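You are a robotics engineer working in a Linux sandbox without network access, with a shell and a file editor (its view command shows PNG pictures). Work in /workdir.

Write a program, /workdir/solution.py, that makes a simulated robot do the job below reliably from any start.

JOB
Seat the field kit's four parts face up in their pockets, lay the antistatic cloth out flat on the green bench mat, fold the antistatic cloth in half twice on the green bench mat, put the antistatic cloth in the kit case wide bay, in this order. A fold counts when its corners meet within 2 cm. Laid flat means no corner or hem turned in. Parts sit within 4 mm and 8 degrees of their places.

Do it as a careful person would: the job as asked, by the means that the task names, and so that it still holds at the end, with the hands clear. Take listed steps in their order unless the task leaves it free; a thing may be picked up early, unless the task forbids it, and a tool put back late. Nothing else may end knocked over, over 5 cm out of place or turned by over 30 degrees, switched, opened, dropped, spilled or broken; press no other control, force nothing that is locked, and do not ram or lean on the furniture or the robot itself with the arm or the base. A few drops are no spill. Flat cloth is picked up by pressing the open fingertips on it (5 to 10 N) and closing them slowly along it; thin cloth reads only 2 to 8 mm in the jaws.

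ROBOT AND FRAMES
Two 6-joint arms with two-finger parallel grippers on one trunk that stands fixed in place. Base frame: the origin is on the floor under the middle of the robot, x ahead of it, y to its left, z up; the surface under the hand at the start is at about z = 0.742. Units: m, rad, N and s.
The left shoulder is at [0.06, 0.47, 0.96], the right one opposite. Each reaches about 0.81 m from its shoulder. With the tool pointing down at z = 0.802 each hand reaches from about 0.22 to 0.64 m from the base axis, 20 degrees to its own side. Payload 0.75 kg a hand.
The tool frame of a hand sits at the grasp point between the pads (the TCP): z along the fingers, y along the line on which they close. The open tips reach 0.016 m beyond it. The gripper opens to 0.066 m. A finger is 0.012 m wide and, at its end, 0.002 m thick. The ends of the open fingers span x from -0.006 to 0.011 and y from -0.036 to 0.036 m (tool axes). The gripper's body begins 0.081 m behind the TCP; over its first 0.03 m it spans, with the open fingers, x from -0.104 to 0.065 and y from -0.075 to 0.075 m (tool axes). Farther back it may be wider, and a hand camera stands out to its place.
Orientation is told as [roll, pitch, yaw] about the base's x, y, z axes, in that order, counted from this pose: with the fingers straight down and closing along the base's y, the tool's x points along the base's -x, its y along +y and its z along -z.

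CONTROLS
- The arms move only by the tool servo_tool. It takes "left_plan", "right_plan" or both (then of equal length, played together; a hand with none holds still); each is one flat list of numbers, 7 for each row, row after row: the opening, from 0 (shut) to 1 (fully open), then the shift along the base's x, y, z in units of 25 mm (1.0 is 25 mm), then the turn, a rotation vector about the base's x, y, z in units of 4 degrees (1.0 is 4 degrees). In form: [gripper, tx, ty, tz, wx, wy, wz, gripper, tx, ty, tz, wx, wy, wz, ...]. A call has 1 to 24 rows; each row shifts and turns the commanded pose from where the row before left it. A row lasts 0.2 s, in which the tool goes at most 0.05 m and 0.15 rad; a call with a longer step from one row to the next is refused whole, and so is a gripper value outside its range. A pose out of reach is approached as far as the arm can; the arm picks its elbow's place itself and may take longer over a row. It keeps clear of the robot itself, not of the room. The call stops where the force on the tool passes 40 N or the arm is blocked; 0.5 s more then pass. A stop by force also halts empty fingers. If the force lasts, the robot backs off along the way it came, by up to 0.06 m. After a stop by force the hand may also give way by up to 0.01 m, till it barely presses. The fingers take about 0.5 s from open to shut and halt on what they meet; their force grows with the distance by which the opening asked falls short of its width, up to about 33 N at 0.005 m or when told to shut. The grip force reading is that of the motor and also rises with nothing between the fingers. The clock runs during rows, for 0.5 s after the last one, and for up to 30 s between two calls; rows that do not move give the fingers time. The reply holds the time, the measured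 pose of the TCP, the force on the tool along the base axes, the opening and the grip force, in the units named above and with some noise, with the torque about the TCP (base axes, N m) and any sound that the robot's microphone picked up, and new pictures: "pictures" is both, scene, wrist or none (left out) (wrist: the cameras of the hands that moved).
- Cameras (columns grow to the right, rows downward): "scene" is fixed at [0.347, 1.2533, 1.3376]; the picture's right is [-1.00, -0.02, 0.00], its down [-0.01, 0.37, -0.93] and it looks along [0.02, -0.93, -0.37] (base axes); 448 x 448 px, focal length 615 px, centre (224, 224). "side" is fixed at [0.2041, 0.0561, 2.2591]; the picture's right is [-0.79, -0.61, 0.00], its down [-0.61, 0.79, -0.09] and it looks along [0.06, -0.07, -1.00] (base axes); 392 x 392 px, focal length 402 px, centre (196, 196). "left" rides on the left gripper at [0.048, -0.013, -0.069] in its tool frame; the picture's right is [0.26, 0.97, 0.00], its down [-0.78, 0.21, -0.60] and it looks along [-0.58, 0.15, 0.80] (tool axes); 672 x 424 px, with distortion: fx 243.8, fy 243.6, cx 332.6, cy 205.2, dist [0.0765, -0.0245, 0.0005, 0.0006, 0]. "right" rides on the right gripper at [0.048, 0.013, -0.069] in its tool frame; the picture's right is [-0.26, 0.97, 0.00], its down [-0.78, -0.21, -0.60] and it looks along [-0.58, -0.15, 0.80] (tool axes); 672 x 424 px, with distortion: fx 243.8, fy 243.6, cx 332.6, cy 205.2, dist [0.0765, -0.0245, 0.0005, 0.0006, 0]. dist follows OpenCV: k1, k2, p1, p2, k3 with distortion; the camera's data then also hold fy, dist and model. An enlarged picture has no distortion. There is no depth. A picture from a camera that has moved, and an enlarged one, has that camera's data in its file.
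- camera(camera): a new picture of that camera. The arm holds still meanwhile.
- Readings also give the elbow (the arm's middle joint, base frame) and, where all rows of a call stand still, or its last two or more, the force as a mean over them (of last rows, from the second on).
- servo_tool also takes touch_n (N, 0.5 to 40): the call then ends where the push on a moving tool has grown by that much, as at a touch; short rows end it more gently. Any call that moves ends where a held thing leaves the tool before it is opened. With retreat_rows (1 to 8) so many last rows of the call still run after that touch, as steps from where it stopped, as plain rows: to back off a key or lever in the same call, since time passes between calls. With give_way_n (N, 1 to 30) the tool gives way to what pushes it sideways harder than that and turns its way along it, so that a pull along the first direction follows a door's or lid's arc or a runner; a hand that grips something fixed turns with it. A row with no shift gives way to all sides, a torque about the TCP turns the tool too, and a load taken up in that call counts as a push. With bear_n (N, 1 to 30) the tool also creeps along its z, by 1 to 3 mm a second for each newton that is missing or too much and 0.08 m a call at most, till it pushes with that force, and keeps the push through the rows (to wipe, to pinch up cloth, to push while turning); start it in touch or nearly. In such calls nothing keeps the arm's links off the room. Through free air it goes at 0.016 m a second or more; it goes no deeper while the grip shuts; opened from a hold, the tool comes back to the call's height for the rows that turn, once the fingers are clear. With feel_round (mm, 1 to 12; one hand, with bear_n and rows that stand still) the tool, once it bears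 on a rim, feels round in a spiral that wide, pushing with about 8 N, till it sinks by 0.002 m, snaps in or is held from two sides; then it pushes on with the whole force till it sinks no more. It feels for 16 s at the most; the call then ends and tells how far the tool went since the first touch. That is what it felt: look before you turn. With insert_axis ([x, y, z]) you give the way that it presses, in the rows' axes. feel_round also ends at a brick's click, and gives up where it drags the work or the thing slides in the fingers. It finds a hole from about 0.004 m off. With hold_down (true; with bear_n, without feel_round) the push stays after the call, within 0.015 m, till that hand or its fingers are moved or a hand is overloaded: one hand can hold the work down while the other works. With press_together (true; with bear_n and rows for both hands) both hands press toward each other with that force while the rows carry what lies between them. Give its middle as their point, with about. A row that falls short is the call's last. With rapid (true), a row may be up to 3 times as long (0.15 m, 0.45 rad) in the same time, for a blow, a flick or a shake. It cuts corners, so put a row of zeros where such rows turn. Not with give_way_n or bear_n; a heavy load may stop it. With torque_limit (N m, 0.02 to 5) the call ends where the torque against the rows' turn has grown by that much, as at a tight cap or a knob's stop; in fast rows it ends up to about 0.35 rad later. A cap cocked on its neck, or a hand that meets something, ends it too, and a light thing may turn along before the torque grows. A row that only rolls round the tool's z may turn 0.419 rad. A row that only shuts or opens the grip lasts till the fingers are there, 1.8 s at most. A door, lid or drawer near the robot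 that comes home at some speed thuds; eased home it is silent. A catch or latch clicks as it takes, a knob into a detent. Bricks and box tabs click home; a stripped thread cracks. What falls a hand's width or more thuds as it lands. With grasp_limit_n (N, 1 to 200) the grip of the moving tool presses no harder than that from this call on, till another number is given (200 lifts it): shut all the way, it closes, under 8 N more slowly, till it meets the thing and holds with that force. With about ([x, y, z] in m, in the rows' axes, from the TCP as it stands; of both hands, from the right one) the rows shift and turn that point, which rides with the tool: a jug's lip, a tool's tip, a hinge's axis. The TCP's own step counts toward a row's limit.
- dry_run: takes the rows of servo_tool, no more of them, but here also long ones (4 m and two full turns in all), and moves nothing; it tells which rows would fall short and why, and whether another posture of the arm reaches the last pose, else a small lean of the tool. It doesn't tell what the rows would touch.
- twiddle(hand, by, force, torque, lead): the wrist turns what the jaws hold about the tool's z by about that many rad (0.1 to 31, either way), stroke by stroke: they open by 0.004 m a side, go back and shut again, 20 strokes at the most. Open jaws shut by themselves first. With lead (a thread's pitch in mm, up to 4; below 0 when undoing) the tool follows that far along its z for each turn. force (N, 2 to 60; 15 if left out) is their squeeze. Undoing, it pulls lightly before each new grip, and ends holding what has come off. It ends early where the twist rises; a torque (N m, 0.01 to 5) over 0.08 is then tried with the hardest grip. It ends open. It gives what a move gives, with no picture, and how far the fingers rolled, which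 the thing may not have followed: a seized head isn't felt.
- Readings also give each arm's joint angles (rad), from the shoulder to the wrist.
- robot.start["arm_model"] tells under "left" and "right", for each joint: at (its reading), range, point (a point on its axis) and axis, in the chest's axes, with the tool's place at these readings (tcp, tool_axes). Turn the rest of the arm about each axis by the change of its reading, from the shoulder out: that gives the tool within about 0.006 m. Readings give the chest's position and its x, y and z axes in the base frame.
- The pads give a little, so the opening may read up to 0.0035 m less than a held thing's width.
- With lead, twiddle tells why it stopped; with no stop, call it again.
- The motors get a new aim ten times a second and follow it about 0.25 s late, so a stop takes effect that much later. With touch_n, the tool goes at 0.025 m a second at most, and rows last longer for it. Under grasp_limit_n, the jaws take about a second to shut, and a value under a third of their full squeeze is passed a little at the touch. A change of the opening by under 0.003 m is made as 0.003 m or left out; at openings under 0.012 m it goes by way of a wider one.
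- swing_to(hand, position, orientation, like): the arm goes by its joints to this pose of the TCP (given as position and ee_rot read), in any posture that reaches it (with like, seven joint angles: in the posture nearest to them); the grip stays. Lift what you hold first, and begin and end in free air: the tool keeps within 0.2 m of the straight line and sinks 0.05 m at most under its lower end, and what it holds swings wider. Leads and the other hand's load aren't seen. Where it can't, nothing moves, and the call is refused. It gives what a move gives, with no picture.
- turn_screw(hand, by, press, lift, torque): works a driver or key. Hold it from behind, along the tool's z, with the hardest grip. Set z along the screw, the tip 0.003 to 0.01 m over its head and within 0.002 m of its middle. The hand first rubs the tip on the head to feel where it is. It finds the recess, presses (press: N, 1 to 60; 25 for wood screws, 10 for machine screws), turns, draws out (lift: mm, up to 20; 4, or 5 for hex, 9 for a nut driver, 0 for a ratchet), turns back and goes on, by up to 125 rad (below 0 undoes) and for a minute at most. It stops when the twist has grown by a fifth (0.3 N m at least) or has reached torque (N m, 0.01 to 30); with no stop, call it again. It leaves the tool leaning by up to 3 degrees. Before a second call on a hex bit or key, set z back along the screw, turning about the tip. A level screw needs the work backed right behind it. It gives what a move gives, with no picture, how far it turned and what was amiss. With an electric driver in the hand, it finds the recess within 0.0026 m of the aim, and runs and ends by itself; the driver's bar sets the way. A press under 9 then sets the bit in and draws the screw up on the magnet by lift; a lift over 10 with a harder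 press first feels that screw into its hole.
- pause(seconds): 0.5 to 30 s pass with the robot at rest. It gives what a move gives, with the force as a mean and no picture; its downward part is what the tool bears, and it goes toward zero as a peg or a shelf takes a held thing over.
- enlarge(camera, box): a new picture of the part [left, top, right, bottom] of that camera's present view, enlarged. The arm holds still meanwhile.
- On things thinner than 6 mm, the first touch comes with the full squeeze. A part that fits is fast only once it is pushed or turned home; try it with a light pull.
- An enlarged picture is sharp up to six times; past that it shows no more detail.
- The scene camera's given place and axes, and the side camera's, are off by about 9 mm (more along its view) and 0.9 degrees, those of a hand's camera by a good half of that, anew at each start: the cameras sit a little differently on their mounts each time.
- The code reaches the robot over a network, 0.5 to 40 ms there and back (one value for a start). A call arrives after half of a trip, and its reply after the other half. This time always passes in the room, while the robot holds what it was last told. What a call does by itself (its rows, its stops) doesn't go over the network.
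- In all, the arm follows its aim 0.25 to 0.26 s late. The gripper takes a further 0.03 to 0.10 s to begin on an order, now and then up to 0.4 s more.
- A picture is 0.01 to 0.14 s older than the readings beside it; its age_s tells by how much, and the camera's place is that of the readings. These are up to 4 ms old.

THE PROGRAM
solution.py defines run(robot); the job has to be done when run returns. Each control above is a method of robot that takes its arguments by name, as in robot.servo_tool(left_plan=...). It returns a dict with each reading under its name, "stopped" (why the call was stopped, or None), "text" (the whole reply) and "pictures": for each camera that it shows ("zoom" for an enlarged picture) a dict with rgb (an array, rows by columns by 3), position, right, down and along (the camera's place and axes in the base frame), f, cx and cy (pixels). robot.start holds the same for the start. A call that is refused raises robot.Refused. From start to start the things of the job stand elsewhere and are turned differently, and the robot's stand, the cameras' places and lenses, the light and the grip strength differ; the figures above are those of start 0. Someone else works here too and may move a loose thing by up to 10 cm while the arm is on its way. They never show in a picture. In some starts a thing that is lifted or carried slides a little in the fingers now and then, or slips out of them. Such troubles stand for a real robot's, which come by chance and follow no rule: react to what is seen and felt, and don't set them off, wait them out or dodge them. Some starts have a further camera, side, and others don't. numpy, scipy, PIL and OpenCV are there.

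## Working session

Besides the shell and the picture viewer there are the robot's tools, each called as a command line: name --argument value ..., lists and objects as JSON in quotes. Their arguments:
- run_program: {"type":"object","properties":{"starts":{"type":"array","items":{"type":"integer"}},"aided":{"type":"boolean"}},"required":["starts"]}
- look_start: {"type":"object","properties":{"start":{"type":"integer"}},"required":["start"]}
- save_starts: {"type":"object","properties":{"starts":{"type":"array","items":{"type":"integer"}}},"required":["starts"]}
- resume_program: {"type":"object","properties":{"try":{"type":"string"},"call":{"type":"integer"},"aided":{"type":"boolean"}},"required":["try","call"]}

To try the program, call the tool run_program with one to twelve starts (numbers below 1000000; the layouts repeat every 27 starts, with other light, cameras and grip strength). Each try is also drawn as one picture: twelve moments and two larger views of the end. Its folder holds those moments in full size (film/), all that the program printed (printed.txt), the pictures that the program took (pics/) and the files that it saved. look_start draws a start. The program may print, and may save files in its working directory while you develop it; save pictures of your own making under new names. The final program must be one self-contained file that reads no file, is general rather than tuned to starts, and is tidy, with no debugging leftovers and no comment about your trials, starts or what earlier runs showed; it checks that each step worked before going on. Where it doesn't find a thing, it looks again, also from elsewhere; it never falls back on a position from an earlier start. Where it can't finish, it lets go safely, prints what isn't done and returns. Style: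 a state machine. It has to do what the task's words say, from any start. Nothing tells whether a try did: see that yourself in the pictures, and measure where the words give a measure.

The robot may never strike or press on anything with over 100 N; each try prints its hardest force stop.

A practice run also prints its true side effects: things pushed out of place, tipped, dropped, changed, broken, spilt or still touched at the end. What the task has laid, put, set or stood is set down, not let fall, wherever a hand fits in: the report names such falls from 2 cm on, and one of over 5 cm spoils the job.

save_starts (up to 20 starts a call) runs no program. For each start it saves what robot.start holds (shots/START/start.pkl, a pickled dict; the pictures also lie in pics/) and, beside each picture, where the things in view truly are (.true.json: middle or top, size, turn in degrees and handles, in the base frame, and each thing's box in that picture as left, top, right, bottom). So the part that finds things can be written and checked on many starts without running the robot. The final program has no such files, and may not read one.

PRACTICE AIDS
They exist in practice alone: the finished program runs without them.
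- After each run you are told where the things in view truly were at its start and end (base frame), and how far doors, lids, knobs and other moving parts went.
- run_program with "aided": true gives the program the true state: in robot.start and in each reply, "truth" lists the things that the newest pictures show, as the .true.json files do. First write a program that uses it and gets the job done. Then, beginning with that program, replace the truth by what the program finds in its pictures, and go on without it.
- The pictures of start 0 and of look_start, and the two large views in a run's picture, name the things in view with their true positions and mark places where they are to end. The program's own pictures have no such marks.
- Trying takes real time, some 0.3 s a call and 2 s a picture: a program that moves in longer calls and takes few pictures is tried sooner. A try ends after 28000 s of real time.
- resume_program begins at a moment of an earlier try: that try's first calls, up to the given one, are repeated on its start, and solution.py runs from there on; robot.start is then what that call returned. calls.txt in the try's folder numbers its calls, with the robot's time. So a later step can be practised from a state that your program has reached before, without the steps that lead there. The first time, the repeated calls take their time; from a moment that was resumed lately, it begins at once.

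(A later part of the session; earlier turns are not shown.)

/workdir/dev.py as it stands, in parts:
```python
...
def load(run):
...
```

run_program --starts '[76,77,78,79,80,81,82,83,84,85,86,87]'

```text
start 76: the program ran to its end; ended at 1628 s after 1359 calls; force stops 0; side effects: none; picture: runs/093_start76/film.png
truly, at the start (base frame, m): strap tester middle [0.312, 0.269, 0.757], turned -84.0 degrees; earthing block middle [0.315, 0.352, 0.759], turned -95.0 degrees; fuse pack middle [0.333, 0.435, 0.757], turned -135.0 degrees; cord reel middle [0.321, 0.154, 0.756], turned 140.0 degrees; antistatic cloth middle [0.437, -0.453, 0.759], its own corners [[0.309, -0.453, 0.741], [0.409, -0.385, 0.743], [0.511, -0.542, 0.741], [0.422, -0.552, 0.741]], 25% lying open; green bench mat top [0.5, -0.09, 0.742], turned -90.0 degrees; kit case wide bay top [0.565, 0.272, 0.744], turned -90.0 degrees; kit case middle [0.528, 0.272, 0.753], turned -180.0 degrees
truly, at the end (base frame, m): strap tester middle [0.417, 0.346, 0.765], turned -1.0 degrees; earthing block middle [0.418, 0.287, 0.767], turned -90.0 degrees; fuse pack middle [0.418, 0.246, 0.765], turned -180.0 degrees; cord reel middle [0.418, 0.195, 0.764], turned -168.0 degrees; antistatic cloth middle [0.572, 0.265, 0.75], its own corners [[0.652, 0.183, 0.755], [0.652, 0.188, 0.757], [0.646, 0.188, 0.758], [0.654, 0.178, 0.745]], 25% lying open; green bench mat top [0.5, -0.09, 0.742], turned -90.0 degrees; kit case wide bay top [0.565, 0.271, 0.744], turned -90.0 degrees; red tape gun middle [0.484, 0.595, 0.769], turned 8.0 degrees
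truly, parts that move: shipping carton right bottom flap turns from 90 (shut) to 0 (open) degrees: -0 at the start, -0 to -0 on the way, -0 at the end; shipping carton right wall turns from 90 (shut) to 0 (open) degrees: 2 at the start, 2 to 2 on the way, 2 at the end; shipping carton back bottom flap turns from 90 (shut) to 0 (open) degrees: 0 at the start, 0 to 0 on the way, 0 at the end; shipping carton back wall turns from 90 (shut) to 0 (open) degrees: 178 at the start, 178 to 178 on the way, 178 at the end; shipping carton right top flap turns from 90 (shut) to 0 (open) degrees: -0 at the start, -0 to -0 on the way, -0 at the end; shipping carton back top flap turns from 90 (shut) to 0 (open) degrees: 0 at the start, 0 to 0 on the way, 0 at the end
seat_part: the fuse pack isn't where it was
seat_part: the cord reel slipped out of the fingers
done

start 77: the program ran to its end; ended at 1607 s after 1334 calls; force stops 1, the hardest at 40 N; side effects: none; picture: runs/093_start77/film.png
truly, at the start (base frame, m): strap tester middle [0.32, 0.23, 0.757], turned -172.0 degrees; earthing block middle [0.325, 0.399, 0.759], turned 160.0 degrees; fuse pack middle [0.338, 0.455, 0.757], turned -173.0 degrees; cord reel middle [0.324, 0.147, 0.758], turned 8.0 degrees; antistatic cloth middle [0.494, -0.461, 0.758], its own corners [[0.376, -0.389, 0.741], [0.509, -0.392, 0.741], [0.543, -0.563, 0.741], [0.443, -0.57, 0.741]], 26% lying open; green bench mat top [0.5, -0.09, 0.742], turned -90.0 degrees; kit case wide bay top [0.565, 0.272, 0.744], turned -90.0 degrees; kit case middle [0.528, 0.272, 0.753], turned -180.0 degrees
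truly, at the end (base frame, m): strap tester middle [0.416, 0.348, 0.765], turned 180.0 degrees; earthing block middle [0.417, 0.289, 0.767], turned -180.0 degrees; fuse pack middle [0.416, 0.248, 0.765], turned 180.0 degrees; cord reel middle [0.416, 0.197, 0.764], turned 54.0 degrees; antistatic cloth middle [0.568, 0.277, 0.748], its own corners [[0.645, 0.192, 0.746], [0.642, 0.191, 0.747], [0.644, 0.186, 0.747], [0.646, 0.195, 0.755]], 26% lying open; green bench mat top [0.5, -0.09, 0.742], turned -90.0 degrees; kit case wide bay top [0.565, 0.272, 0.744], turned -90.0 degrees; red tape gun middle [0.484, 0.595, 0.769], turned 8.0 degrees
truly, parts that move: shipping carton right bottom flap turns from 90 (shut) to 0 (open) degrees: -0 at the start, -0 to -0 on the way, -0 at the end; shipping carton right wall turns from 90 (shut) to 0 (open) degrees: 2 at the start, 2 to 2 on the way, 2 at the end; shipping carton back bottom flap turns from 90 (shut) to 0 (open) degrees: 0 at the start, 0 to 0 on the way, 0 at the end; shipping carton back wall turns from 90 (shut) to 0 (open) degrees: 178 at the start, 178 to 178 on the way, 178 at the end; shipping carton right top flap turns from 90 (shut) to 0 (open) degrees: -0 at the start, -0 to -0 on the way, -0 at the end; shipping carton back top flap turns from 90 (shut) to 0 (open) degrees: 0 at the start, 0 to 0 on the way, 0 at the end
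seat_part: the cord reel slipped out of the fingers
fold_again: the cloth's edge isn't in view
done

start 78: the program ran to its end; ended at 712 s after 668 calls; force stops 0; side effects: none; picture: runs/093_start78/film.png
truly, at the start (base frame, m): strap tester middle [0.326, 0.232, 0.757], turned -89.0 degrees; earthing block middle [0.307, 0.419, 0.759], turned -52.0 degrees; fuse pack middle [0.385, 0.386, 0.757], turned 179.0 degrees; cord reel middle [0.298, 0.139, 0.756], turned -84.0 degrees; antistatic cloth middle [0.484, -0.546, 0.758], its own corners [[0.375, -0.543, 0.741], [0.479, -0.487, 0.741], [0.545, -0.636, 0.741], [0.473, -0.641, 0.746]], 26% lying open; green bench mat top [0.501, -0.14, 0.742], turned -90.0 degrees; kit case wide bay top [0.565, 0.222, 0.744], turned -90.0 degrees; kit case middle [0.528, 0.222, 0.753], turned -180.0 degrees
truly, at the end (base frame, m): strap tester middle [0.415, 0.294, 0.765], turned 0.0 degrees; earthing block middle [0.416, 0.236, 0.767], turned 0.0 degrees; fuse pack middle [0.417, 0.194, 0.765], turned -179.0 degrees; cord reel middle [0.418, 0.146, 0.764], turned -20.0 degrees; antistatic cloth middle [0.567, 0.22, 0.748], its own corners [[0.648, 0.137, 0.745], [0.649, 0.144, 0.756], [0.652, 0.131, 0.748], [0.642, 0.133, 0.747]], 26% lying open; green bench mat top [0.501, -0.14, 0.742], turned -90.0 degrees; kit case wide bay top [0.565, 0.221, 0.744], turned -89.0 degrees; red tape gun middle [0.484, 0.545, 0.769], turned 8.0 degrees; shipping carton back bottom flap middle [0.336, 0.785, 0.751], turned to 0.0 degrees (shut 90.0, open 0.0)
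truly, parts that move: shipping carton back bottom flap turns from 90 (shut) to 0 (open) degrees: 0 at the start, 0 to 0 on the way, 0 at the end; shipping carton right wall turns from 90 (shut) to 0 (open) degrees: 2 at the start, 2 to 2 on the way, 2 at the end; shipping carton right bottom flap turns from 90 (shut) to 0 (open) degrees: -0 at the start, -0 to -0 on the way, -0 at the end; shipping carton right top flap turns from 90 (shut) to 0 (open) degrees: -0 at the start, -0 to -0 on the way, -0 at the end; shipping carton back wall turns from 90 (shut) to 0 (open) degrees: 178 at the start, 178 to 178 on the way, 178 at the end; shipping carton back top flap turns from 90 (shut) to 0 (open) degrees: 0 at the start, 0 to 0 on the way, 0 at the end
done

start 79: the program ran to its end; ended at 591 s after 550 calls; force stops 0; side effects: none; picture: runs/093_start79/film.png
truly, at the start (base frame, m): strap tester middle [0.416, 0.462, 0.757], turned -28.0 degrees; earthing block middle [0.321, 0.285, 0.759], turned -39.0 degrees; fuse pack middle [0.285, 0.426, 0.757], turned 102.0 degrees; cord reel middle [0.305, 0.211, 0.756], turned -17.0 degrees; antistatic cloth middle [0.472, -0.413, 0.758], its own corners [[0.349, -0.405, 0.741], [0.467, -0.358, 0.741], [0.534, -0.486, 0.741], [0.445, -0.518, 0.741]], 26% lying open; green bench mat top [0.5, -0.09, 0.742], turned -90.0 degrees; kit case wide bay top [0.565, 0.272, 0.744], turned -90.0 degrees; kit case middle [0.528, 0.272, 0.753], turned -180.0 degrees; red tape gun middle [0.484, 0.595, 0.769], turned 8.0 degrees
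truly, at the end (base frame, m): strap tester middle [0.418, 0.347, 0.765], turned 0.0 degrees; earthing block middle [0.416, 0.29, 0.767], turned 1.0 degrees; fuse pack middle [0.417, 0.247, 0.765], turned 180.0 degrees; cord reel middle [0.416, 0.198, 0.764], turned 32.0 degrees; antistatic cloth middle [0.569, 0.276, 0.748], its own corners [[0.657, 0.197, 0.745], [0.649, 0.191, 0.745], [0.65, 0.188, 0.746], [0.639, 0.197, 0.761]], 25% lying open; green bench mat top [0.5, -0.09, 0.742], turned -90.0 degrees; kit case wide bay top [0.565, 0.272, 0.744], turned -90.0 degrees; red tape gun middle [0.484, 0.595, 0.769], turned 8.0 degrees; kit case middle [0.528, 0.272, 0.753], turned 180.0 degrees
truly, parts that move: shipping carton right bottom flap turns from 90 (shut) to 0 (open) degrees: -0 at the start, -0 to -0 on the way, -0 at the end; shipping carton right wall turns from 90 (shut) to 0 (open) degrees: 2 at the start, 2 to 2 on the way, 2 at the end; shipping carton back bottom flap turns from 90 (shut) to 0 (open) degrees: 0 at the start, 0 to 0 on the way, 0 at the end; shipping carton back wall turns from 90 (shut) to 0 (open) degrees: 178 at the start, 178 to 178 on the way, 178 at the end; shipping carton right top flap turns from 90 (shut) to 0 (open) degrees: -0 at the start, -0 to -0 on the way, -0 at the end; shipping carton back top flap turns from 90 (shut) to 0 (open) degrees: 0 at the start, 0 to 0 on the way, 0 at the end
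done

start 80: the program ran to its end; ended at 968 s after 839 calls; force stops 1, the hardest at 40 N; side effects: none; picture: runs/093_start80/film.png
truly, at the start (base frame, m): strap tester middle [0.31, 0.228, 0.757], turned -79.0 degrees; earthing block middle [0.294, 0.466, 0.759], turned -85.0 degrees; fuse pack middle [0.297, 0.281, 0.757], turned 3.0 degrees; cord reel middle [0.312, 0.396, 0.756], turned 117.0 degrees; antistatic cloth middle [0.454, -0.437, 0.758], its own corners [[0.33, -0.458, 0.741], [0.424, -0.379, 0.741], [0.544, -0.506, 0.741], [0.454, -0.553, 0.741]], 29% lying open; green bench mat top [0.5, -0.09, 0.742], turned -90.0 degrees; kit case wide bay top [0.565, 0.272, 0.744], turned -90.0 degrees; kit case middle [0.528, 0.272, 0.753], turned -180.0 degrees
truly, at the end (base frame, m): strap tester middle [0.417, 0.347, 0.765], turned -1.0 degrees; earthing block middle [0.416, 0.288, 0.767], turned -90.0 degrees; fuse pack middle [0.417, 0.247, 0.765], turned 0.0 degrees; cord reel middle [0.415, 0.197, 0.764], turned 134.0 degrees; antistatic cloth middle [0.557, 0.275, 0.748], its own corners [[0.635, 0.189, 0.748], [0.629, 0.205, 0.763], [0.639, 0.189, 0.756], [0.632, 0.185, 0.748]], 26% lying open; green bench mat top [0.5, -0.09, 0.742], turned -90.0 degrees; kit case wide bay top [0.565, 0.272, 0.744], turned -90.0 degrees; red tape gun middle [0.484, 0.595, 0.769], turned 8.0 degrees; kit case middle [0.528, 0.272, 0.753], turned -180.0 degrees
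truly, parts that move: shipping carton right bottom flap turns from 90 (shut) to 0 (open) degrees: -0 at the start, -0 to -0 on the way, -0 at the end; shipping carton right wall turns from 90 (shut) to 0 (open) degrees: 2 at the start, 2 to 2 on the way, 2 at the end; shipping carton back bottom flap turns from 90 (shut) to 0 (open) degrees: 0 at the start, 0 to 0 on the way, 0 at the end; shipping carton back wall turns from 90 (shut) to 0 (open) degrees: 178 at the start, 178 to 178 on the way, 178 at the end; shipping carton right top flap turns from 90 (shut) to 0 (open) degrees: -0 at the start, -0 to -0 on the way, -0 at the end; shipping carton back top flap turns from 90 (shut) to 0 (open) degrees: 0 at the start, 0 to 0 on the way, 0 at the end
done

start 81: the program ran to its end; ended at 3028 s after 2406 calls; force stops 0; side effects: none; picture: runs/093_start81/film.png
truly, at the start (base frame, m): strap tester middle [0.325, 0.189, 0.757], turned -122.0 degrees; earthing block middle [0.408, 0.454, 0.759], turned 27.0 degrees; fuse pack middle [0.279, 0.435, 0.757], turned 113.0 degrees; cord reel middle [0.311, 0.295, 0.756], turned -133.0 degrees; antistatic cloth middle [0.436, -0.444, 0.758], its own corners [[0.333, -0.471, 0.741], [0.388, -0.389, 0.741], [0.523, -0.493, 0.741], [0.456, -0.532, 0.767]], 24% lying open; green bench mat top [0.501, -0.09, 0.742], turned -90.0 degrees; kit case wide bay top [0.565, 0.272, 0.744], turned -90.0 degrees; kit case middle [0.528, 0.272, 0.753], turned -180.0 degrees
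truly, at the end (base frame, m): strap tester middle [0.417, 0.347, 0.765], turned -1.0 degrees; earthing block middle [0.417, 0.288, 0.767], turned 0.0 degrees; fuse pack middle [0.417, 0.247, 0.765], turned -180.0 degrees; cord reel middle [0.416, 0.197, 0.764], turned -96.0 degrees; antistatic cloth middle [0.456, -0.092, 0.745], its own corners [[0.61, 0.083, 0.756], [0.622, -0.235, 0.754], [0.297, -0.276, 0.743], [0.291, 0.05, 0.746]], 95% lying open; green bench mat top [0.501, -0.09, 0.742], turned -90.0 degrees; kit case wide bay top [0.565, 0.272, 0.744], turned -90.0 degrees; red tape gun middle [0.484, 0.595, 0.769], turned 8.0 degrees; kit case middle [0.528, 0.272, 0.753], turned -180.0 degrees
truly, parts that move: shipping carton right bottom flap turns from 90 (shut) to 0 (open) degrees: -0 at the start, -0 to -0 on the way, -0 at the end; shipping carton right wall turns from 90 (shut) to 0 (open) degrees: 2 at the start, 2 to 2 on the way, 2 at the end; shipping carton back bottom flap turns from 90 (shut) to 0 (open) degrees: 0 at the start, 0 to 0 on the way, 0 at the end; shipping carton back wall turns from 90 (shut) to 0 (open) degrees: 178 at the start, 178 to 178 on the way, 178 at the end; shipping carton right top flap turns from 90 (shut) to 0 (open) degrees: -0 at the start, -0 to -0 on the way, -0 at the end; shipping carton back top flap turns from 90 (shut) to 0 (open) degrees: 0 at the start, 0 to 0 on the way, 0 at the end
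not done: laying the cloth flat, folding it once, folding it again, stowing it

start 82: the program ran to its end; ended at 3417 s after 2762 calls; force stops 0; side effects: none; picture: runs/093_start82/film.png
truly, at the start (base frame, m): strap tester middle [0.32, 0.3, 0.757], turned -81.0 degrees; earthing block middle [0.301, 0.394, 0.759], turned -101.0 degrees; fuse pack middle [0.426, 0.458, 0.757], turned -155.0 degrees; cord reel middle [0.305, 0.181, 0.756], turned -57.0 degrees; antistatic cloth middle [0.409, -0.445, 0.758], its own corners [[0.301, -0.461, 0.741], [0.378, -0.381, 0.741], [0.504, -0.503, 0.741], [0.391, -0.55, 0.741]], 28% lying open; green bench mat top [0.5, -0.09, 0.742], turned -90.0 degrees; kit case wide bay top [0.565, 0.272, 0.744], turned -90.0 degrees; kit case middle [0.528, 0.272, 0.753], turned -180.0 degrees
truly, at the end (base frame, m): strap tester middle [0.416, 0.347, 0.765], turned 0.0 degrees; earthing block middle [0.416, 0.288, 0.767], turned -90.0 degrees; fuse pack middle [0.417, 0.247, 0.765], turned -180.0 degrees; cord reel middle [0.417, 0.196, 0.764], turned -14.0 degrees; antistatic cloth middle [0.471, -0.066, 0.746], its own corners [[0.298, -0.228, 0.752], [0.604, -0.225, 0.769], [0.607, 0.091, 0.761], [0.317, 0.082, 0.743]], 87% lying open; green bench mat top [0.5, -0.09, 0.742], turned -90.0 degrees; kit case wide bay top [0.565, 0.272, 0.744], turned -90.0 degrees; red tape gun middle [0.484, 0.595, 0.769], turned 8.0 degrees
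truly, parts that move: shipping carton right wall turns from 90 (shut) to 0 (open) degrees: 2 at the start, 2 to 2 on the way, 2 at the end; shipping carton right bottom flap turns from 90 (shut) to 0 (open) degrees: -0 at the start, -0 to -0 on the way, -0 at the end; shipping carton right top flap turns from 90 (shut) to 0 (open) degrees: -0 at the start, -0 to -0 on the way, -0 at the end; shipping carton back wall turns from 90 (shut) to 0 (open) degrees: 178 at the start, 178 to 178 on the way, 178 at the end; shipping carton back bottom flap turns from 90 (shut) to 0 (open) degrees: 0 at the start, 0 to 0 on the way, 0 at the end; shipping carton back top flap turns from 90 (shut) to 0 (open) degrees: 0 at the start, 0 to 0 on the way, 0 at the end
spread: the cloth slipped out of a hand
not done: laying the cloth flat, folding it once, folding it again, stowing it

start 83: the program ran to its end; ended at 2771 s after 2217 calls; force stops 0; side effects: none; picture: runs/093_start83/film.png
truly, at the start (base frame, m): strap tester middle [0.313, 0.195, 0.757], turned -91.0 degrees; earthing block middle [0.319, 0.262, 0.759], turned -102.0 degrees; fuse pack middle [0.322, 0.364, 0.757], turned -17.0 degrees; cord reel middle [0.324, 0.123, 0.756], turned -177.0 degrees; antistatic cloth middle [0.458, -0.562, 0.759], its own corners [[0.342, -0.554, 0.741], [0.458, -0.497, 0.741], [0.519, -0.65, 0.741], [0.406, -0.664, 0.741]], 28% lying open; green bench mat top [0.5, -0.14, 0.742], turned -90.0 degrees; kit case wide bay top [0.565, 0.222, 0.744], turned -90.0 degrees; kit case middle [0.528, 0.222, 0.753], turned -180.0 degrees
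truly, at the end (base frame, m): strap tester middle [0.416, 0.297, 0.765], turned 0.0 degrees; earthing block middle [0.418, 0.238, 0.767], turned -90.0 degrees; fuse pack middle [0.416, 0.197, 0.765], turned 0.0 degrees; cord reel middle [0.416, 0.145, 0.764], turned -134.0 degrees; antistatic cloth middle [0.574, 0.223, 0.749], its own corners [[0.664, 0.146, 0.746], [0.648, 0.156, 0.769], [0.653, 0.137, 0.751], [0.629, 0.186, 0.75]], 26% lying open; green bench mat top [0.5, -0.14, 0.742], turned -90.0 degrees; kit case wide bay top [0.565, 0.222, 0.744], turned -90.0 degrees; red tape gun middle [0.484, 0.545, 0.769], turned 8.0 degrees; shipping carton back bottom flap middle [0.337, 0.785, 0.751], turned to 0.0 degrees (shut 90.0, open 0.0)
truly, parts that move: shipping carton back bottom flap turns from 90 (shut) to 0 (open) degrees: 0 at the start, 0 to 0 on the way, 0 at the end; shipping carton right wall turns from 90 (shut) to 0 (open) degrees: 2 at the start, 2 to 2 on the way, 2 at the end; shipping carton right bottom flap turns from 90 (shut) to 0 (open) degrees: -0 at the start, -0 to -0 on the way, -0 at the end; shipping carton back wall turns from 90 (shut) to 0 (open) degrees: 178 at the start, 178 to 178 on the way, 178 at the end; shipping carton right top flap turns from 90 (shut) to 0 (open) degrees: -0 at the start, -0 to -0 on the way, -0 at the end
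done

start 84: the program ran to its end; ended at 899 s after 841 calls; force stops 0; side effects: none; picture: runs/093_start84/film.png
truly, at the start (base frame, m): strap tester middle [0.332, 0.181, 0.757], turned -105.0 degrees; earthing block middle [0.329, 0.248, 0.759], turned -81.0 degrees; fuse pack middle [0.368, 0.352, 0.757], turned 118.0 degrees; cord reel middle [0.264, 0.06, 0.756], turned -126.0 degrees; antistatic cloth middle [0.443, -0.589, 0.759], its own corners [[0.342, -0.541, 0.741], [0.464, -0.523, 0.741], [0.484, -0.696, 0.741], [0.372, -0.681, 0.741]], 25% lying open; green bench mat top [0.5, -0.19, 0.742], turned -90.0 degrees; kit case wide bay top [0.565, 0.172, 0.744], turned -90.0 degrees; kit case middle [0.528, 0.172, 0.753], turned -180.0 degrees
truly, at the end (base frame, m): strap tester middle [0.412, 0.245, 0.765], turned 0.0 degrees; earthing block middle [0.413, 0.186, 0.767], turned 1.0 degrees; fuse pack middle [0.412, 0.145, 0.765], turned -180.0 degrees; cord reel middle [0.414, 0.094, 0.764], turned -60.0 degrees; antistatic cloth middle [0.555, 0.182, 0.748], its own corners [[0.626, 0.088, 0.747], [0.632, 0.09, 0.752], [0.638, 0.102, 0.754], [0.624, 0.09, 0.745]], 27% lying open; green bench mat top [0.5, -0.19, 0.742], turned -90.0 degrees; kit case wide bay top [0.561, 0.17, 0.744], turned -90.0 degrees; red tape gun middle [0.484, 0.495, 0.769], turned 8.0 degrees
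truly, parts that move: shipping carton right bottom flap turns from 90 (shut) to 0 (open) degrees: -0 at the start, -0 to -0 on the way, -0 at the end; shipping carton back bottom flap turns from 90 (shut) to 0 (open) degrees: 0 at the start, 0 to 0 on the way, 0 at the end; shipping carton right wall turns from 90 (shut) to 0 (open) degrees: 2 at the start, 2 to 2 on the way, 2 at the end; shipping carton back wall turns from 90 (shut) to 0 (open) degrees: 178 at the start, 178 to 178 on the way, 178 at the end; shipping carton right top flap turns from 90 (shut) to 0 (open) degrees: -0 at the start, -0 to -0 on the way, -0 at the end; shipping carton back top flap turns from 90 (shut) to 0 (open) degrees: 0 at the start, 0 to 0 on the way, 0 at the end
done

start 85: the program ran to its end; ended at 1769 s after 1500 calls; force stops 1, the hardest at 40 N; side effects: none; picture: runs/093_start85/film.png
truly, at the start (base frame, m): strap tester middle [0.316, 0.225, 0.757], turned 111.0 degrees; earthing block middle [0.443, 0.462, 0.759], turned -124.0 degrees; fuse pack middle [0.331, 0.481, 0.757], turned 179.0 degrees; cord reel middle [0.303, 0.305, 0.756], turned 123.0 degrees; antistatic cloth middle [0.511, -0.452, 0.757], its own corners [[0.38, -0.437, 0.741], [0.513, -0.388, 0.741], [0.569, -0.545, 0.741], [0.492, -0.563, 0.741]], 27% lying open; green bench mat top [0.5, -0.09, 0.742], turned -90.0 degrees; kit case wide bay top [0.565, 0.272, 0.744], turned -90.0 degrees; kit case middle [0.528, 0.272, 0.753], turned -180.0 degrees; red tape gun middle [0.484, 0.595, 0.769], turned 8.0 degrees
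truly, at the end (base frame, m): strap tester middle [0.415, 0.351, 0.765], turned 180.0 degrees; earthing block middle [0.415, 0.294, 0.767], turned -90.0 degrees; fuse pack middle [0.415, 0.251, 0.765], turned 180.0 degrees; cord reel middle [0.415, 0.201, 0.764], turned 147.0 degrees; antistatic cloth middle [0.562, 0.269, 0.748], its own corners [[0.645, 0.197, 0.755], [0.645, 0.182, 0.745], [0.642, 0.183, 0.747], [0.642, 0.19, 0.752]], 26% lying open; green bench mat top [0.5, -0.09, 0.742], turned -90.0 degrees; kit case wide bay top [0.564, 0.275, 0.744], turned -90.0 degrees; red tape gun middle [0.484, 0.595, 0.769], turned 8.0 degrees
truly, parts that move: shipping carton right bottom flap turns from 90 (shut) to 0 (open) degrees: -0 at the start, -0 to -0 on the way, -0 at the end; shipping carton right wall turns from 90 (shut) to 0 (open) degrees: 2 at the start, 2 to 2 on the way, 2 at the end; shipping carton back bottom flap turns from 90 (shut) to 0 (open) degrees: 0 at the start, 0 to 0 on the way, 0 at the end; shipping carton back wall turns from 90 (shut) to 0 (open) degrees: 178 at the start, 178 to 178 on the way, 178 at the end; shipping carton right top flap turns from 90 (shut) to 0 (open) degrees: -0 at the start, -0 to -0 on the way, -0 at the end; shipping carton back top flap turns from 90 (shut) to 0 (open) degrees: 0 at the start, 0 to 0 on the way, 0 at the end
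seat_part: the cord reel isn't where it was
done

start 86: the program ran to its end; ended at 976 s after 838 calls; force stops 0; side effects: none; picture: runs/093_start86/film.png
truly, at the start (base frame, m): strap tester middle [0.343, 0.145, 0.758], turned -180.0 degrees; earthing block middle [0.331, 0.42, 0.759], turned -29.0 degrees; fuse pack middle [0.429, 0.436, 0.757], turned -100.0 degrees; cord reel middle [0.311, 0.27, 0.756], turned 82.0 degrees; antistatic cloth middle [0.457, -0.467, 0.759], its own corners [[0.35, -0.495, 0.741], [0.424, -0.415, 0.741], [0.532, -0.535, 0.741], [0.507, -0.593, 0.741]], 26% lying open; green bench mat top [0.5, -0.09, 0.742], turned -90.0 degrees; kit case wide bay top [0.565, 0.272, 0.744], turned -90.0 degrees; kit case middle [0.528, 0.272, 0.753], turned -180.0 degrees
truly, at the end (base frame, m): strap tester middle [0.416, 0.347, 0.765], turned -180.0 degrees; earthing block middle [0.416, 0.288, 0.767], turned 0.0 degrees; fuse pack middle [0.416, 0.247, 0.765], turned -180.0 degrees; cord reel middle [0.418, 0.196, 0.764], turned 127.0 degrees; antistatic cloth middle [0.564, 0.27, 0.748], its own corners [[0.65, 0.196, 0.755], [0.637, 0.182, 0.745], [0.64, 0.18, 0.746], [0.64, 0.178, 0.756]], 27% lying open; green bench mat top [0.5, -0.09, 0.742], turned -90.0 degrees; kit case wide bay top [0.565, 0.272, 0.744], turned -90.0 degrees; red tape gun middle [0.484, 0.595, 0.769], turned 8.0 degrees
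truly, parts that move: shipping carton right wall turns from 90 (shut) to 0 (open) degrees: 2 at the start, 2 to 2 on the way, 2 at the end; shipping carton right top flap turns from 90 (shut) to 0 (open) degrees: -0 at the start, -0 to -0 on the way, -0 at the end; shipping carton right bottom flap turns from 90 (shut) to 0 (open) degrees: -0 at the start, -0 to -0 on the way, -0 at the end; shipping carton back wall turns from 90 (shut) to 0 (open) degrees: 178 at the start, 178 to 178 on the way, 178 at the end; shipping carton back top flap turns from 90 (shut) to 0 (open) degrees: 0 at the start, 0 to 0 on the way, 0 at the end; shipping carton back bottom flap turns from 90 (shut) to 0 (open) degrees: 0 at the start, 0 to 0 on the way, 0 at the end
done

start 87: the program ran to its end; ended at 848 s after 736 calls; force stops 0; side effects: none; picture: runs/093_start87/film.png
truly, at the start (base frame, m): strap tester middle [0.332, 0.243, 0.757], turned -79.0 degrees; earthing block middle [0.342, 0.456, 0.759], turned -86.0 degrees; fuse pack middle [0.33, 0.336, 0.757], turned 78.0 degrees; cord reel middle [0.292, 0.161, 0.756], turned -112.0 degrees; antistatic cloth middle [0.527, -0.446, 0.757], its own corners [[0.412, -0.397, 0.741], [0.543, -0.384, 0.741], [0.57, -0.532, 0.741], [0.463, -0.55, 0.743]], 29% lying open; green bench mat top [0.5, -0.09, 0.742], turned -90.0 degrees; kit case wide bay top [0.565, 0.272, 0.744], turned -90.0 degrees; kit case middle [0.528, 0.272, 0.753], turned -180.0 degrees
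truly, at the end (base frame, m): strap tester middle [0.418, 0.347, 0.765], turned 0.0 degrees; earthing block middle [0.417, 0.289, 0.767], turned -90.0 degrees; fuse pack middle [0.417, 0.247, 0.765], turned -180.0 degrees; cord reel middle [0.417, 0.198, 0.764], turned -69.0 degrees; antistatic cloth middle [0.566, 0.268, 0.748], its own corners [[0.649, 0.182, 0.749], [0.641, 0.18, 0.748], [0.645, 0.181, 0.747], [0.649, 0.189, 0.751]], 26% lying open; green bench mat top [0.5, -0.09, 0.742], turned -90.0 degrees; kit case wide bay top [0.565, 0.272, 0.744], turned -90.0 degrees; red tape gun middle [0.484, 0.595, 0.769], turned 8.0 degrees
truly, parts that move: shipping carton right bottom flap turns from 90 (shut) to 0 (open) degrees: -0 at the start, -0 to -0 on the way, -0 at the end; shipping carton right wall turns from 90 (shut) to 0 (open) degrees: 2 at the start, 2 to 2 on the way, 2 at the end; shipping carton back bottom flap turns from 90 (shut) to 0 (open) degrees: 0 at the start, 0 to 0 on the way, 0 at the end; shipping carton back wall turns from 90 (shut) to 0 (open) degrees: 178 at the start, 178 to 178 on the way, 178 at the end; shipping carton right top flap turns from 90 (shut) to 0 (open) degrees: -0 at the start, -0 to -0 on the way, -0 at the end; shipping carton back top flap turns from 90 (shut) to 0 (open) degrees: 0 at the start, 0 to 0 on the way, 0 at the end
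done
```

```bash
cd /workdir; cp solution.py tidy_093.py; ls runs/093_start81 runs/093_start81/film; ls runs/093_start81/pics | wc -l; ls runs/093_start81/pics | sed -n 100,106p; sed -n 300,312p runs/093_start81/calls.txt | cut -c1-200; for s in 76 77 78 79 80 81 82 83 84 85 86 87; do echo $s zoom: $(grep -n enlarge runs/093_start$s/calls.txt | awk '{print $1,$2,$3,$4}' | tr '\n' ';' | cut -c1-600); done; nproc
```

```text
runs/093_start81:
calls.txt
film
film.png
pics
printed.txt
solution.py

runs/093_start81/film:
00_0s.png
01_70s.png
02_152s.png
03_298s.png
04_564s.png
05_775s.png
06_1059s.png
07_1450s.png
08_1978s.png
09_2312s.png
10_2699s.png
11_3028s.png
418
1300_right.png
1303_right.json
1303_right.png
1337_left.json
1337_left.png
1340_right.json
1340_right.png
300 301.0 s servo_tool
301 302.4 s servo_tool
302 303.3 s servo_tool
303 304.7 s servo_tool
304 305.6 s servo_tool
305 306.5 s servo_tool
306 307.9 s servo_tool
307 309.1 s servo_tool
308 310.4 s servo_tool
309 314.3 s servo_tool
310 315.4 s servo_tool
311 320.8 s servo_tool
312 321.9 s servo_tool
76 zoom: 1303:1303 1566.5 s enlarge;1357:1357 1623.7 s enlarge;
77 zoom: 1279:1279 1546.3 s enlarge;1332:1332 1603.3 s enlarge;
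78 zoom: 611:611 648.2 s enlarge;666:666 708.2 s enlarge;
79 zoom: 493:493 528.6 s enlarge;548:548 587.1 s enlarge;
80 zoom: 781:781 904.5 s enlarge;837:837 964.7 s enlarge;
81 zoom:
82 zoom: 1295:1295 1561.8 s enlarge;1348:1348 1620.1 s enlarge;2324:2324 2857.2 s enlarge;2379:2379 2914.8 s enlarge;
83 zoom: 918:918 1077.1 s enlarge;974:974 1137.3 s enlarge;2163:2163 2711.5 s enlarge;2215:2215 2767.4 s enlarge;
84 zoom: 780:780 832.0 s enlarge;839:839 895.0 s enlarge;
85 zoom: 979:979 1146.0 s enlarge;1034:1034 1207.4 s enlarge;1445:1445 1709.3 s enlarge;1498:1498 1765.6 s enlarge;
86 zoom: 783:783 914.8 s enlarge;836:836 971.9 s enlarge;
87 zoom: 678:678 784.9 s enlarge;734:734 844.1 s enlarge;
2
```

View /workdir/runs/093_start81/film.png

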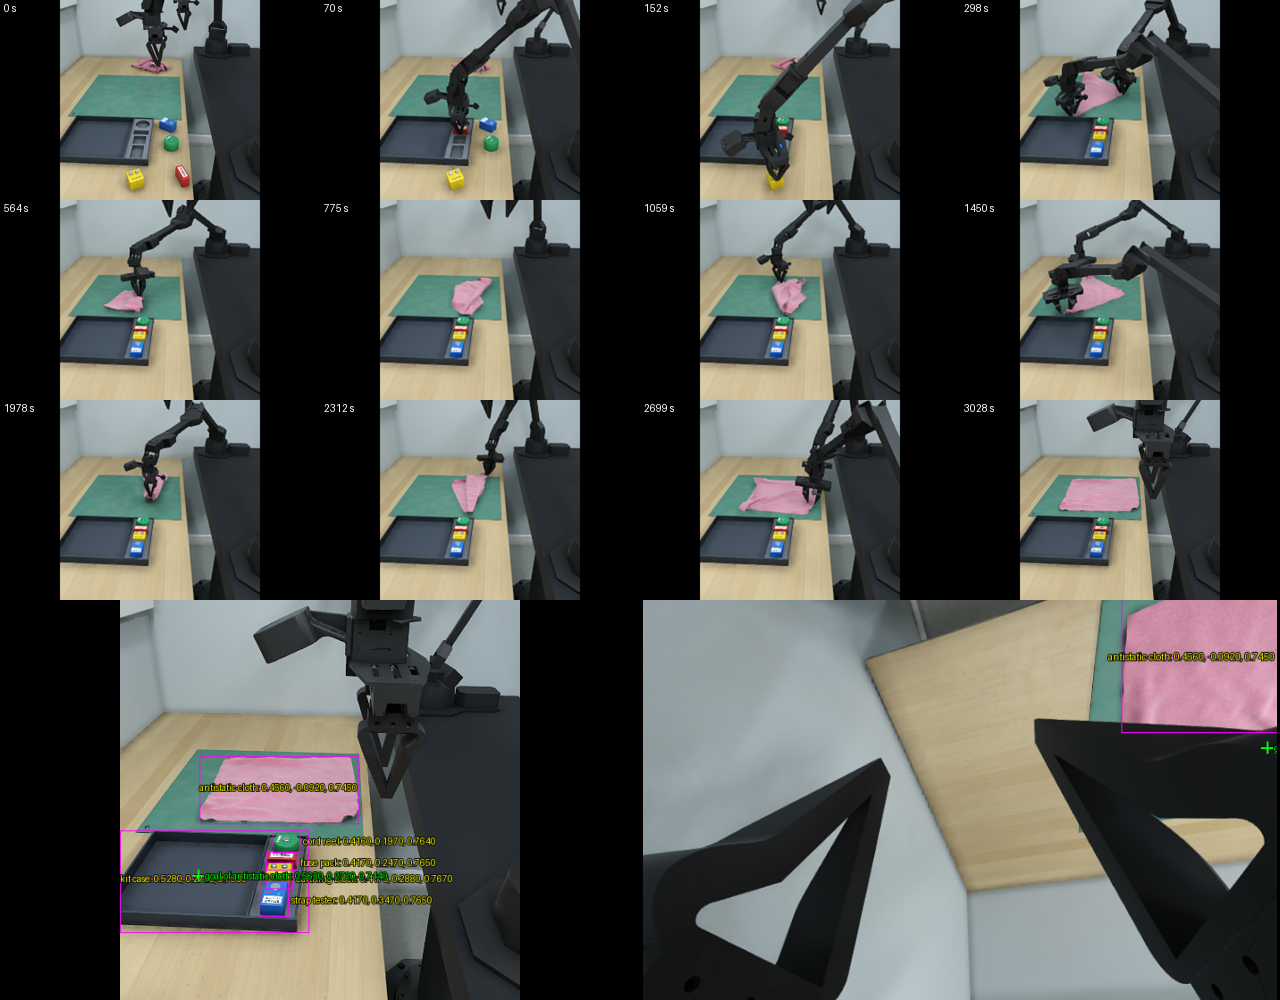

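```bash
cd /workdir; cat src/60_flatten.py
```

```text
# ---------------------------------------------------------------- laying the cloth flat

def tip_pinches(tip, bite=0.028):
    return [Pinch(tip.point, tip.inward, bite), Pinch(tip.point, tip.inward, bite + 0.014)]


def top_layer_pinches(tip):
    return [Pinch(tip.point, tip.inward, 0.04 + inset, -inset) for inset in (0.004, 0.012, 0.02)]


def edge_pinches(shape, index, bites=(0.02, 0.028, 0.038)):
    return [Pinch(*shape.edge(index), bite) for bite in bites]


def assign_hands(rig, mat, one, other):
    """Which hand takes which list of pinches, or None if neither way works."""
    for left, right in sorted([(one, other), (other, one)], key=lambda pair: pair[1][0].edge[1] - pair[0][0].edge[1]):
        if (abs(wrap(heading(left[0].edge - right[0].edge) - np.pi / 2)) < 1.7
                and plan_pinches(rig, mat, {rig.left: left[0], rig.right: right[0]})):
            return {rig.left: left, rig.right: right}
    return None


def hem_holds(rig, mat, shape, luck):
    """Two-handed holds on the straight edges that leave a square corner, the most promising first."""
    holds = []
    for tip, sense in itertools.product([tip for tip in shape.tips if tip.square], (1, -1)):
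        last, end = shape.straight_from(tip, sense)
        length, bow = distance(tip.point, shape.point(last)), shape.bow(tip.index, last)
        if not 0.23 < length < 0.37:
            continue
        whole = bool(end and end.square and length > 0.31)
        inset = sense * (8 if whole else 10)
        hands = assign_hands(rig, mat, edge_pinches(shape, tip.index + inset),
                             tip_pinches(end) if end and end.angle < 1.3 else edge_pinches(shape, last - inset))
        if hands:
            skew = abs(wrap(heading(tip.point - shape.point(last)) - np.pi / 2, np.pi))
            holds.append((min(length, 0.335) + 0.04 * whole - bow - 0.04 * skew + luck.normal(0, 0.005), hands, whole and skew < 0.5))
    return [hold[1:] for hold in sorted(holds, key=lambda hold: -hold[0])]


def diagonal_hold(rig, mat, shape):
    """For cloth drawn out long: its leading end, and a hem a little way from the trailing corner."""
    if shape.length < 0.37 or len(shape.tips) < 2:
        return None
    ends = max(itertools.combinations(shape.tips, 2), key=lambda pair: distance(pair[0].point, pair[1].point))
    trailing, leading = sorted(ends, key=lambda tip: tip.point[1])
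    if not 1.0 < trailing.angle < 2.0:
        return None
    steps = max((shape.straight_from(trailing, sense)[0] - trailing.index for sense in (1, -1)), key=abs)
    index = trailing.index + np.sign(steps) * int(np.clip(abs(steps) - 3, 16, 40))
    return assign_hands(rig, mat, tip_pinches(leading), edge_pinches(shape, index))


def outlying_tip(rig, mat, shape, luck):
    """A corner that sticks out of the heap and that the right hand can take."""
    drawn = shape.centre[1] > mat.right
    tips = sorted(shape.tips, key=lambda tip: tip.angle - 6 * distance(tip.point, shape.centre)
                  + 8 * tip.point[1] * drawn + luck.normal(0, 0.25))
    tips += [Tip(index, *shape.edge(index), np.pi) for index in luck.integers(len(shape.points), size=12)]
    return next((tip for tip in tips if tip.point[1] > mat.right - 0.24 and tip_pinches(tip)[0].plan(rig.right, mat)), None)


def side_tip(rig, mat, shape):
    """The corner farthest from the long axis of drawn-out cloth, if the right hand can take it."""
    if shape.length < 0.37 or len(shape.tips) < 3:
        return None
    one, other = max(itertools.combinations([tip.point for tip in shape.tips], 2), key=lambda pair: distance(*pair))
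    tip = max(shape.tips, key=lambda tip: abs(cross(other - one, tip.point - one)))
    return tip if top_layer_pinches(tip)[0].plan(rig.right, mat) else None


def fetch_back(rig, mat, shape, luck):
    """Cloth that lies beyond the right hand's reach is lifted by the left and laid on the mat."""
    arm = rig.left
    spots = shape.centre + luck.normal(0, 0.03, (30, 2))
    pinches = [Pinch(spot, left_of(direction(arm.bearing(spot))), 0.05, -0.005) for spot in spots if shape.holds(spot)]
    if not take_up(rig, mat, {arm: [pinch for pinch in pinches if pinch.plan(arm, mat)][:3]}):
        raise Trouble("the cloth can't be taken up")
    start, end = arm.pose()[0][:2], mat.centre + [-0.1, 0.02]
    if rig.move({arm: [within_reach(arm, at(point, mat.level + height), arm.yaw, mat) for point, height in
                       ((start, 0.15), (start, 0.33), (end + [0, 0.06], 0.33), (end + [0, 0.03], 0.15), (end, 0.03))]}, 0.15):
        raise Trouble("the cloth is caught")
    let_go(rig, [arm])
    return end


def draw_out(rig, mat, tip, pinches):
    """Lifts the cloth by one corner and draws it out over the mat, so that another corner trails."""
    arm = rig.right
    if not take_up(rig, mat, {arm: pinches}):
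        return tip.point
    start, first_yaw = arm.pose()[0][:2], arm.yaw
    yaw = 0.5 + wrap(first_yaw + np.pi / 2 - heading(tip.inward) - 0.5, np.pi)
    top, end = mat.centre + [-0.09, -0.36], mat.centre + [-0.09, 0.18]

    def through(stations):
        return {arm: [within_reach(arm, at(point, mat.level + height), turned, mat) for point, height, turned in stations]}
    stop = rig.move(through([(start, 0.15, first_yaw), ((start + top) / 2, 0.33, (first_yaw + yaw) / 2), (top, 0.46, yaw)]), 0.2)
    stop = stop or rig.grip({arm: 0}, 3) or rig.move(through(
        [(top + (end - top) * 0.87 * share, 0.45 - 0.41 * share, yaw) for share in (0.25, 0.5, 0.75, 1)] + [(end, 0.012, yaw)]), 0.15)
    if stop:
        raise Trouble("drawing the cloth out: " + stop)
    let_go(rig, [arm], (0, 1))
    return mat.centre + [-0.09, -0.05]


def hang(pair, centre, height):
    """Lifts the cloth clear of the bench and brings it square to the robot above the given point."""
    pair.carry([(pair.centre + (centre - pair.centre) * share, min(level, height), pair.angle + (np.pi / 2 - pair.angle) * share)
                for share, level in ((0.05, 0.13), (0.3, 0.25), (0.65, height), (1, height))], 0.17)
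    pair.rig.grip({arm: 0 for arm in pair.rig.arms}, 3)


def lay_out(rig, mat, hands, depth, backwards=False):
    """Hangs the cloth from both hands and lays it down, drawing it smooth. Tells whether it was taken up."""
    held = take_up(rig, mat, hands)
    if not held:
        return False
    pair = Pair(rig, mat, held)
    y = mat.left - 0.025 - max(CLOTH_SIDE, pair.span + 0.02) / 2
    first, last = (mat.near + depth + 0.07, mat.near + 0.045) if backwards else (mat.near - 0.005, mat.near + depth + 0.015)
    hang(pair, np.array([first, y]), depth + 0.05)
    stations = [(0, depth + 0.01), (0.3, depth * 0.73)]
    stations += [(0.6, depth * 0.38), (0.88, 0.04), (1, 0.012)] if backwards else [(0.6, depth * 0.48), (0.88, 0.08), (1, 0.04)]
    pair.carry([(np.array([first + (last - first) * share, y]), height, np.pi / 2) for share, height in stations], 0.12)
    let_go(rig, rig.arms, (np.sign(last - first), 0))
    return True


def lies_flat(shape, mat, leeway):
    """Whether the outline is the full square, on the mat. Leeway, from 0 to 1, allows for ripples and raised corners."""
    corners = shape.corners()
    sides = np.linalg.norm(corners - np.roll(corners, 1, 0), axis=1)
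    missing = max(np.linalg.norm(shape.points - corner, axis=1).min() for corner in corners)
    overhang = (abs(mat.to_local(corners)) - MAT_HALF).max()
    log('flat?', shape.cover, sides, missing, overhang)
    return (shape.cover > 0.955 - 0.022 * leeway and sides.min() > CLOTH_SIDE - 0.015 - 0.008 * leeway
            and missing < 0.011 + 0.01 * leeway and overhang < 0.004)


class Spreader:
    """Chooses and does the next move that opens the cloth further."""

    def __init__(self, rig, mat):
        self.rig, self.mat, self.luck = rig, mat, np.random.default_rng(0)
        self.best, self.idle, self.backwards, self.slanted, self.hemmed = 0.0, 0, False, False, False

    def step(self, shape):
        """Returns where the cloth should lie afterwards."""
        rig, mat = self.rig, self.mat
        if shape.points[:, 1].max() > mat.left + 0.08:
            return fetch_back(rig, mat, shape, self.luck)
        self.idle = 0 if shape.cover > min(self.best + 0.04, 0.8) else self.idle + 1
        self.best = max(self.best, shape.cover)
        holds = hem_holds(rig, mat, shape, self.luck) if shape.cover > (0.56 if self.hemmed else 0.38) else []
        diagonal = None if holds or shape.cover < max(0.42 * self.slanted, 0.56 * self.hemmed) else diagonal_hold(rig, mat, shape)
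        self.slanted = bool(diagonal)
        if self.idle > 3 or not (holds or diagonal):
            doubled = self.idle > 1 or self.hemmed and shape.cover < 0.56
            self.best, self.idle = (0.0, 0) if self.idle > 3 else (self.best, self.idle)
            self.hemmed, tip = False, doubled and side_tip(rig, mat, shape)
            if tip:
                tag('side')  # dev
                self.best, self.idle = 0.0, 0
                return draw_out(rig, mat, tip, top_layer_pinches(tip))
            tag('drag')  # dev
            tip = outlying_tip(rig, mat, shape, self.luck)
            if tip is None:
                return fetch_back(rig, mat, shape, self.luck)
            return draw_out(rig, mat, tip, tip_pinches(tip) + top_layer_pinches(tip)[1:2])
        hands, clean = holds[0] if holds else (diagonal, False)
        self.hemmed = bool(holds)
        self.backwards = clean and shape.cover > 0.88 and not self.backwards
        tag('back' if self.backwards else 'hem' if holds else 'kite')  # dev
        laid = lay_out(rig, mat, hands, CLOTH_SIDE - 0.02 if holds else 0.28, self.backwards)
        return mat.centre + [-0.05, 0] if laid else shape.centre

    def unfold(self, shape):
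        """Opens a poor fold by lifting the top layer at its open corner."""
        self.best, self.idle, self.backwards = 0.0, 0, False
        tip = min(shape.tips, key=lambda tip: distance(tip.point, shape.corners()[1]))
        tag('unfold')  # dev
        return draw_out(self.rig, self.mat, tip, top_layer_pinches(tip))
```

```bash
cd /workdir; cat runs/093_start81/pics/1303_right.json | tr -d ' \n' | cut -c1-700; echo; cat > ov.py <<'E'
import sys,glob,json,re,numpy as np,cv2
def ov(run,S=150):
    d='runs/093_start%s/'%run
    T={int(l.split()[0]):float(l.split()[1]) for l in open(d+'calls.txt') if l.split()[0].isdigit()}
    P=sorted((int(re.search(r'(\d+)_',f.split('/')[-1]).group(1)),f) for f in glob.glob(d+'pics/*_right.json'))
    out=[];last=None
    for i,f in P:
        j=json.load(open(f))
        if j['position'][2]>1.1 and i>100:
            if last and i-last[0]<=4:
                acc=0;ws=0
                for g in (last[1],f):
                    j=json.load(open(g)); im=cv2.imread(g[:-4]+'png')
                    X,Y=np.meshgrid(np.linspace(0.78,0.2,S),np.linspace(0.2,-0.5,int(S*1.2)),indexing='ij')
                    p=np.stack([X,Y,np.full_like(X,0.745)],-1)-j['position']; c=p@np.array([j['right'],j['down'],j['along']]).T
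                    u=c[...,:2]/np.maximum(c[...,2:],0.05); r2=(u**2).sum(-1,keepdims=True); u=u*(1+0.0765*r2-0.0245*np.minimum(r2,2)**2)
                    m=(u*j['f']+[j['cx'],j['cy']]).astype(np.float32); o=cv2.remap(im,m[...,0],m[...,1],cv2.INTER_AREA).astype(float)
                    w=(o.max(-1,keepdims=True)>60)*(1 if g==f else 0.01)+1e-6; acc=acc+o*w; ws=ws+w
                o=(acc/ws).astype(np.uint8); cv2.putText(o,'%d'%T[i],(2,12),0,0.4,(0,0,0),1); out.append(o); last=None
            else: last=(i,f)
    return out
if __name__=='__main__':
    ims=sum([ov(r)+[np.zeros((150,180,3),np.uint8)] for r in sys.argv[1:]],[])
    while len(ims)%9: ims.append(ims[-1]*0)
    cv2.imwrite('v/a.png',np.vstack([np.hstack(ims[k:k+9]) for k in range(0,len(ims),9)]))
E
python ov.py 81
```

```text
{"position":[0.3342,-0.1815,1.2087],"right":[-0.4791,0.8773,0.028],"down":[0.5451,0.2724,0.793],"along":[0.688,0.3951,-0.6087],"f":243.8,"cx":332.6,"cy":205.2,"fy":243.6,"dist":[0.0765,-0.0245,0.0005,0.0006,0],"model":"radial","age_s":0.027}
Traceback (most recent call last):
  File "/workdir/ov.py", line 23, in <module>
    ims=sum([ov(r)+[np.zeros((150,180,3),np.uint8)] for r in sys.argv[1:]],[])
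             ~~^^^
  File "/workdir/ov.py", line 19, in ov
    o=(acc/ws).astype(np.uint8); cv2.putText(o,'%d'%T[i],(2,12),0,0.4,(0,0,0),1); out.append(o); last=None
                                                    ~^^^
KeyError: 2411
```

View /workdir/v/a.png

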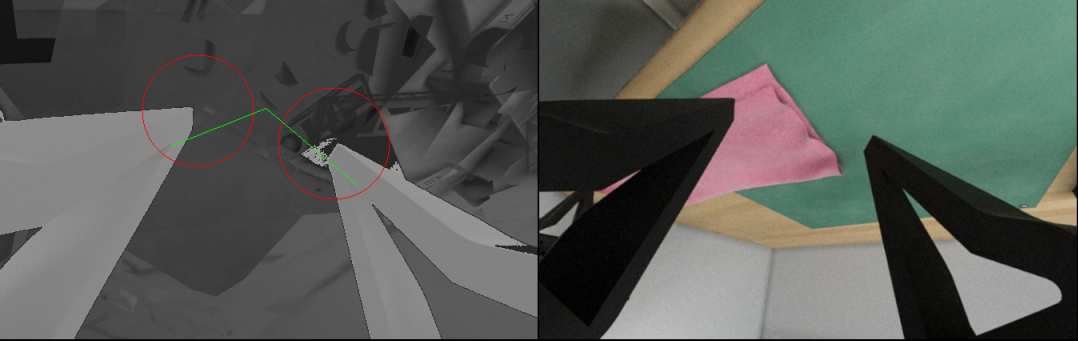

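```bash
cd /workdir; sed -i 's/%T\[i\]/%T[min(T,key=lambda k:abs(k-i))]/' ov.py; python ov.py 81; grep -c camera runs/093_start81/calls.txt; ls runs/093_start81/pics/*.png | wc -l
```

```text
205
209
```

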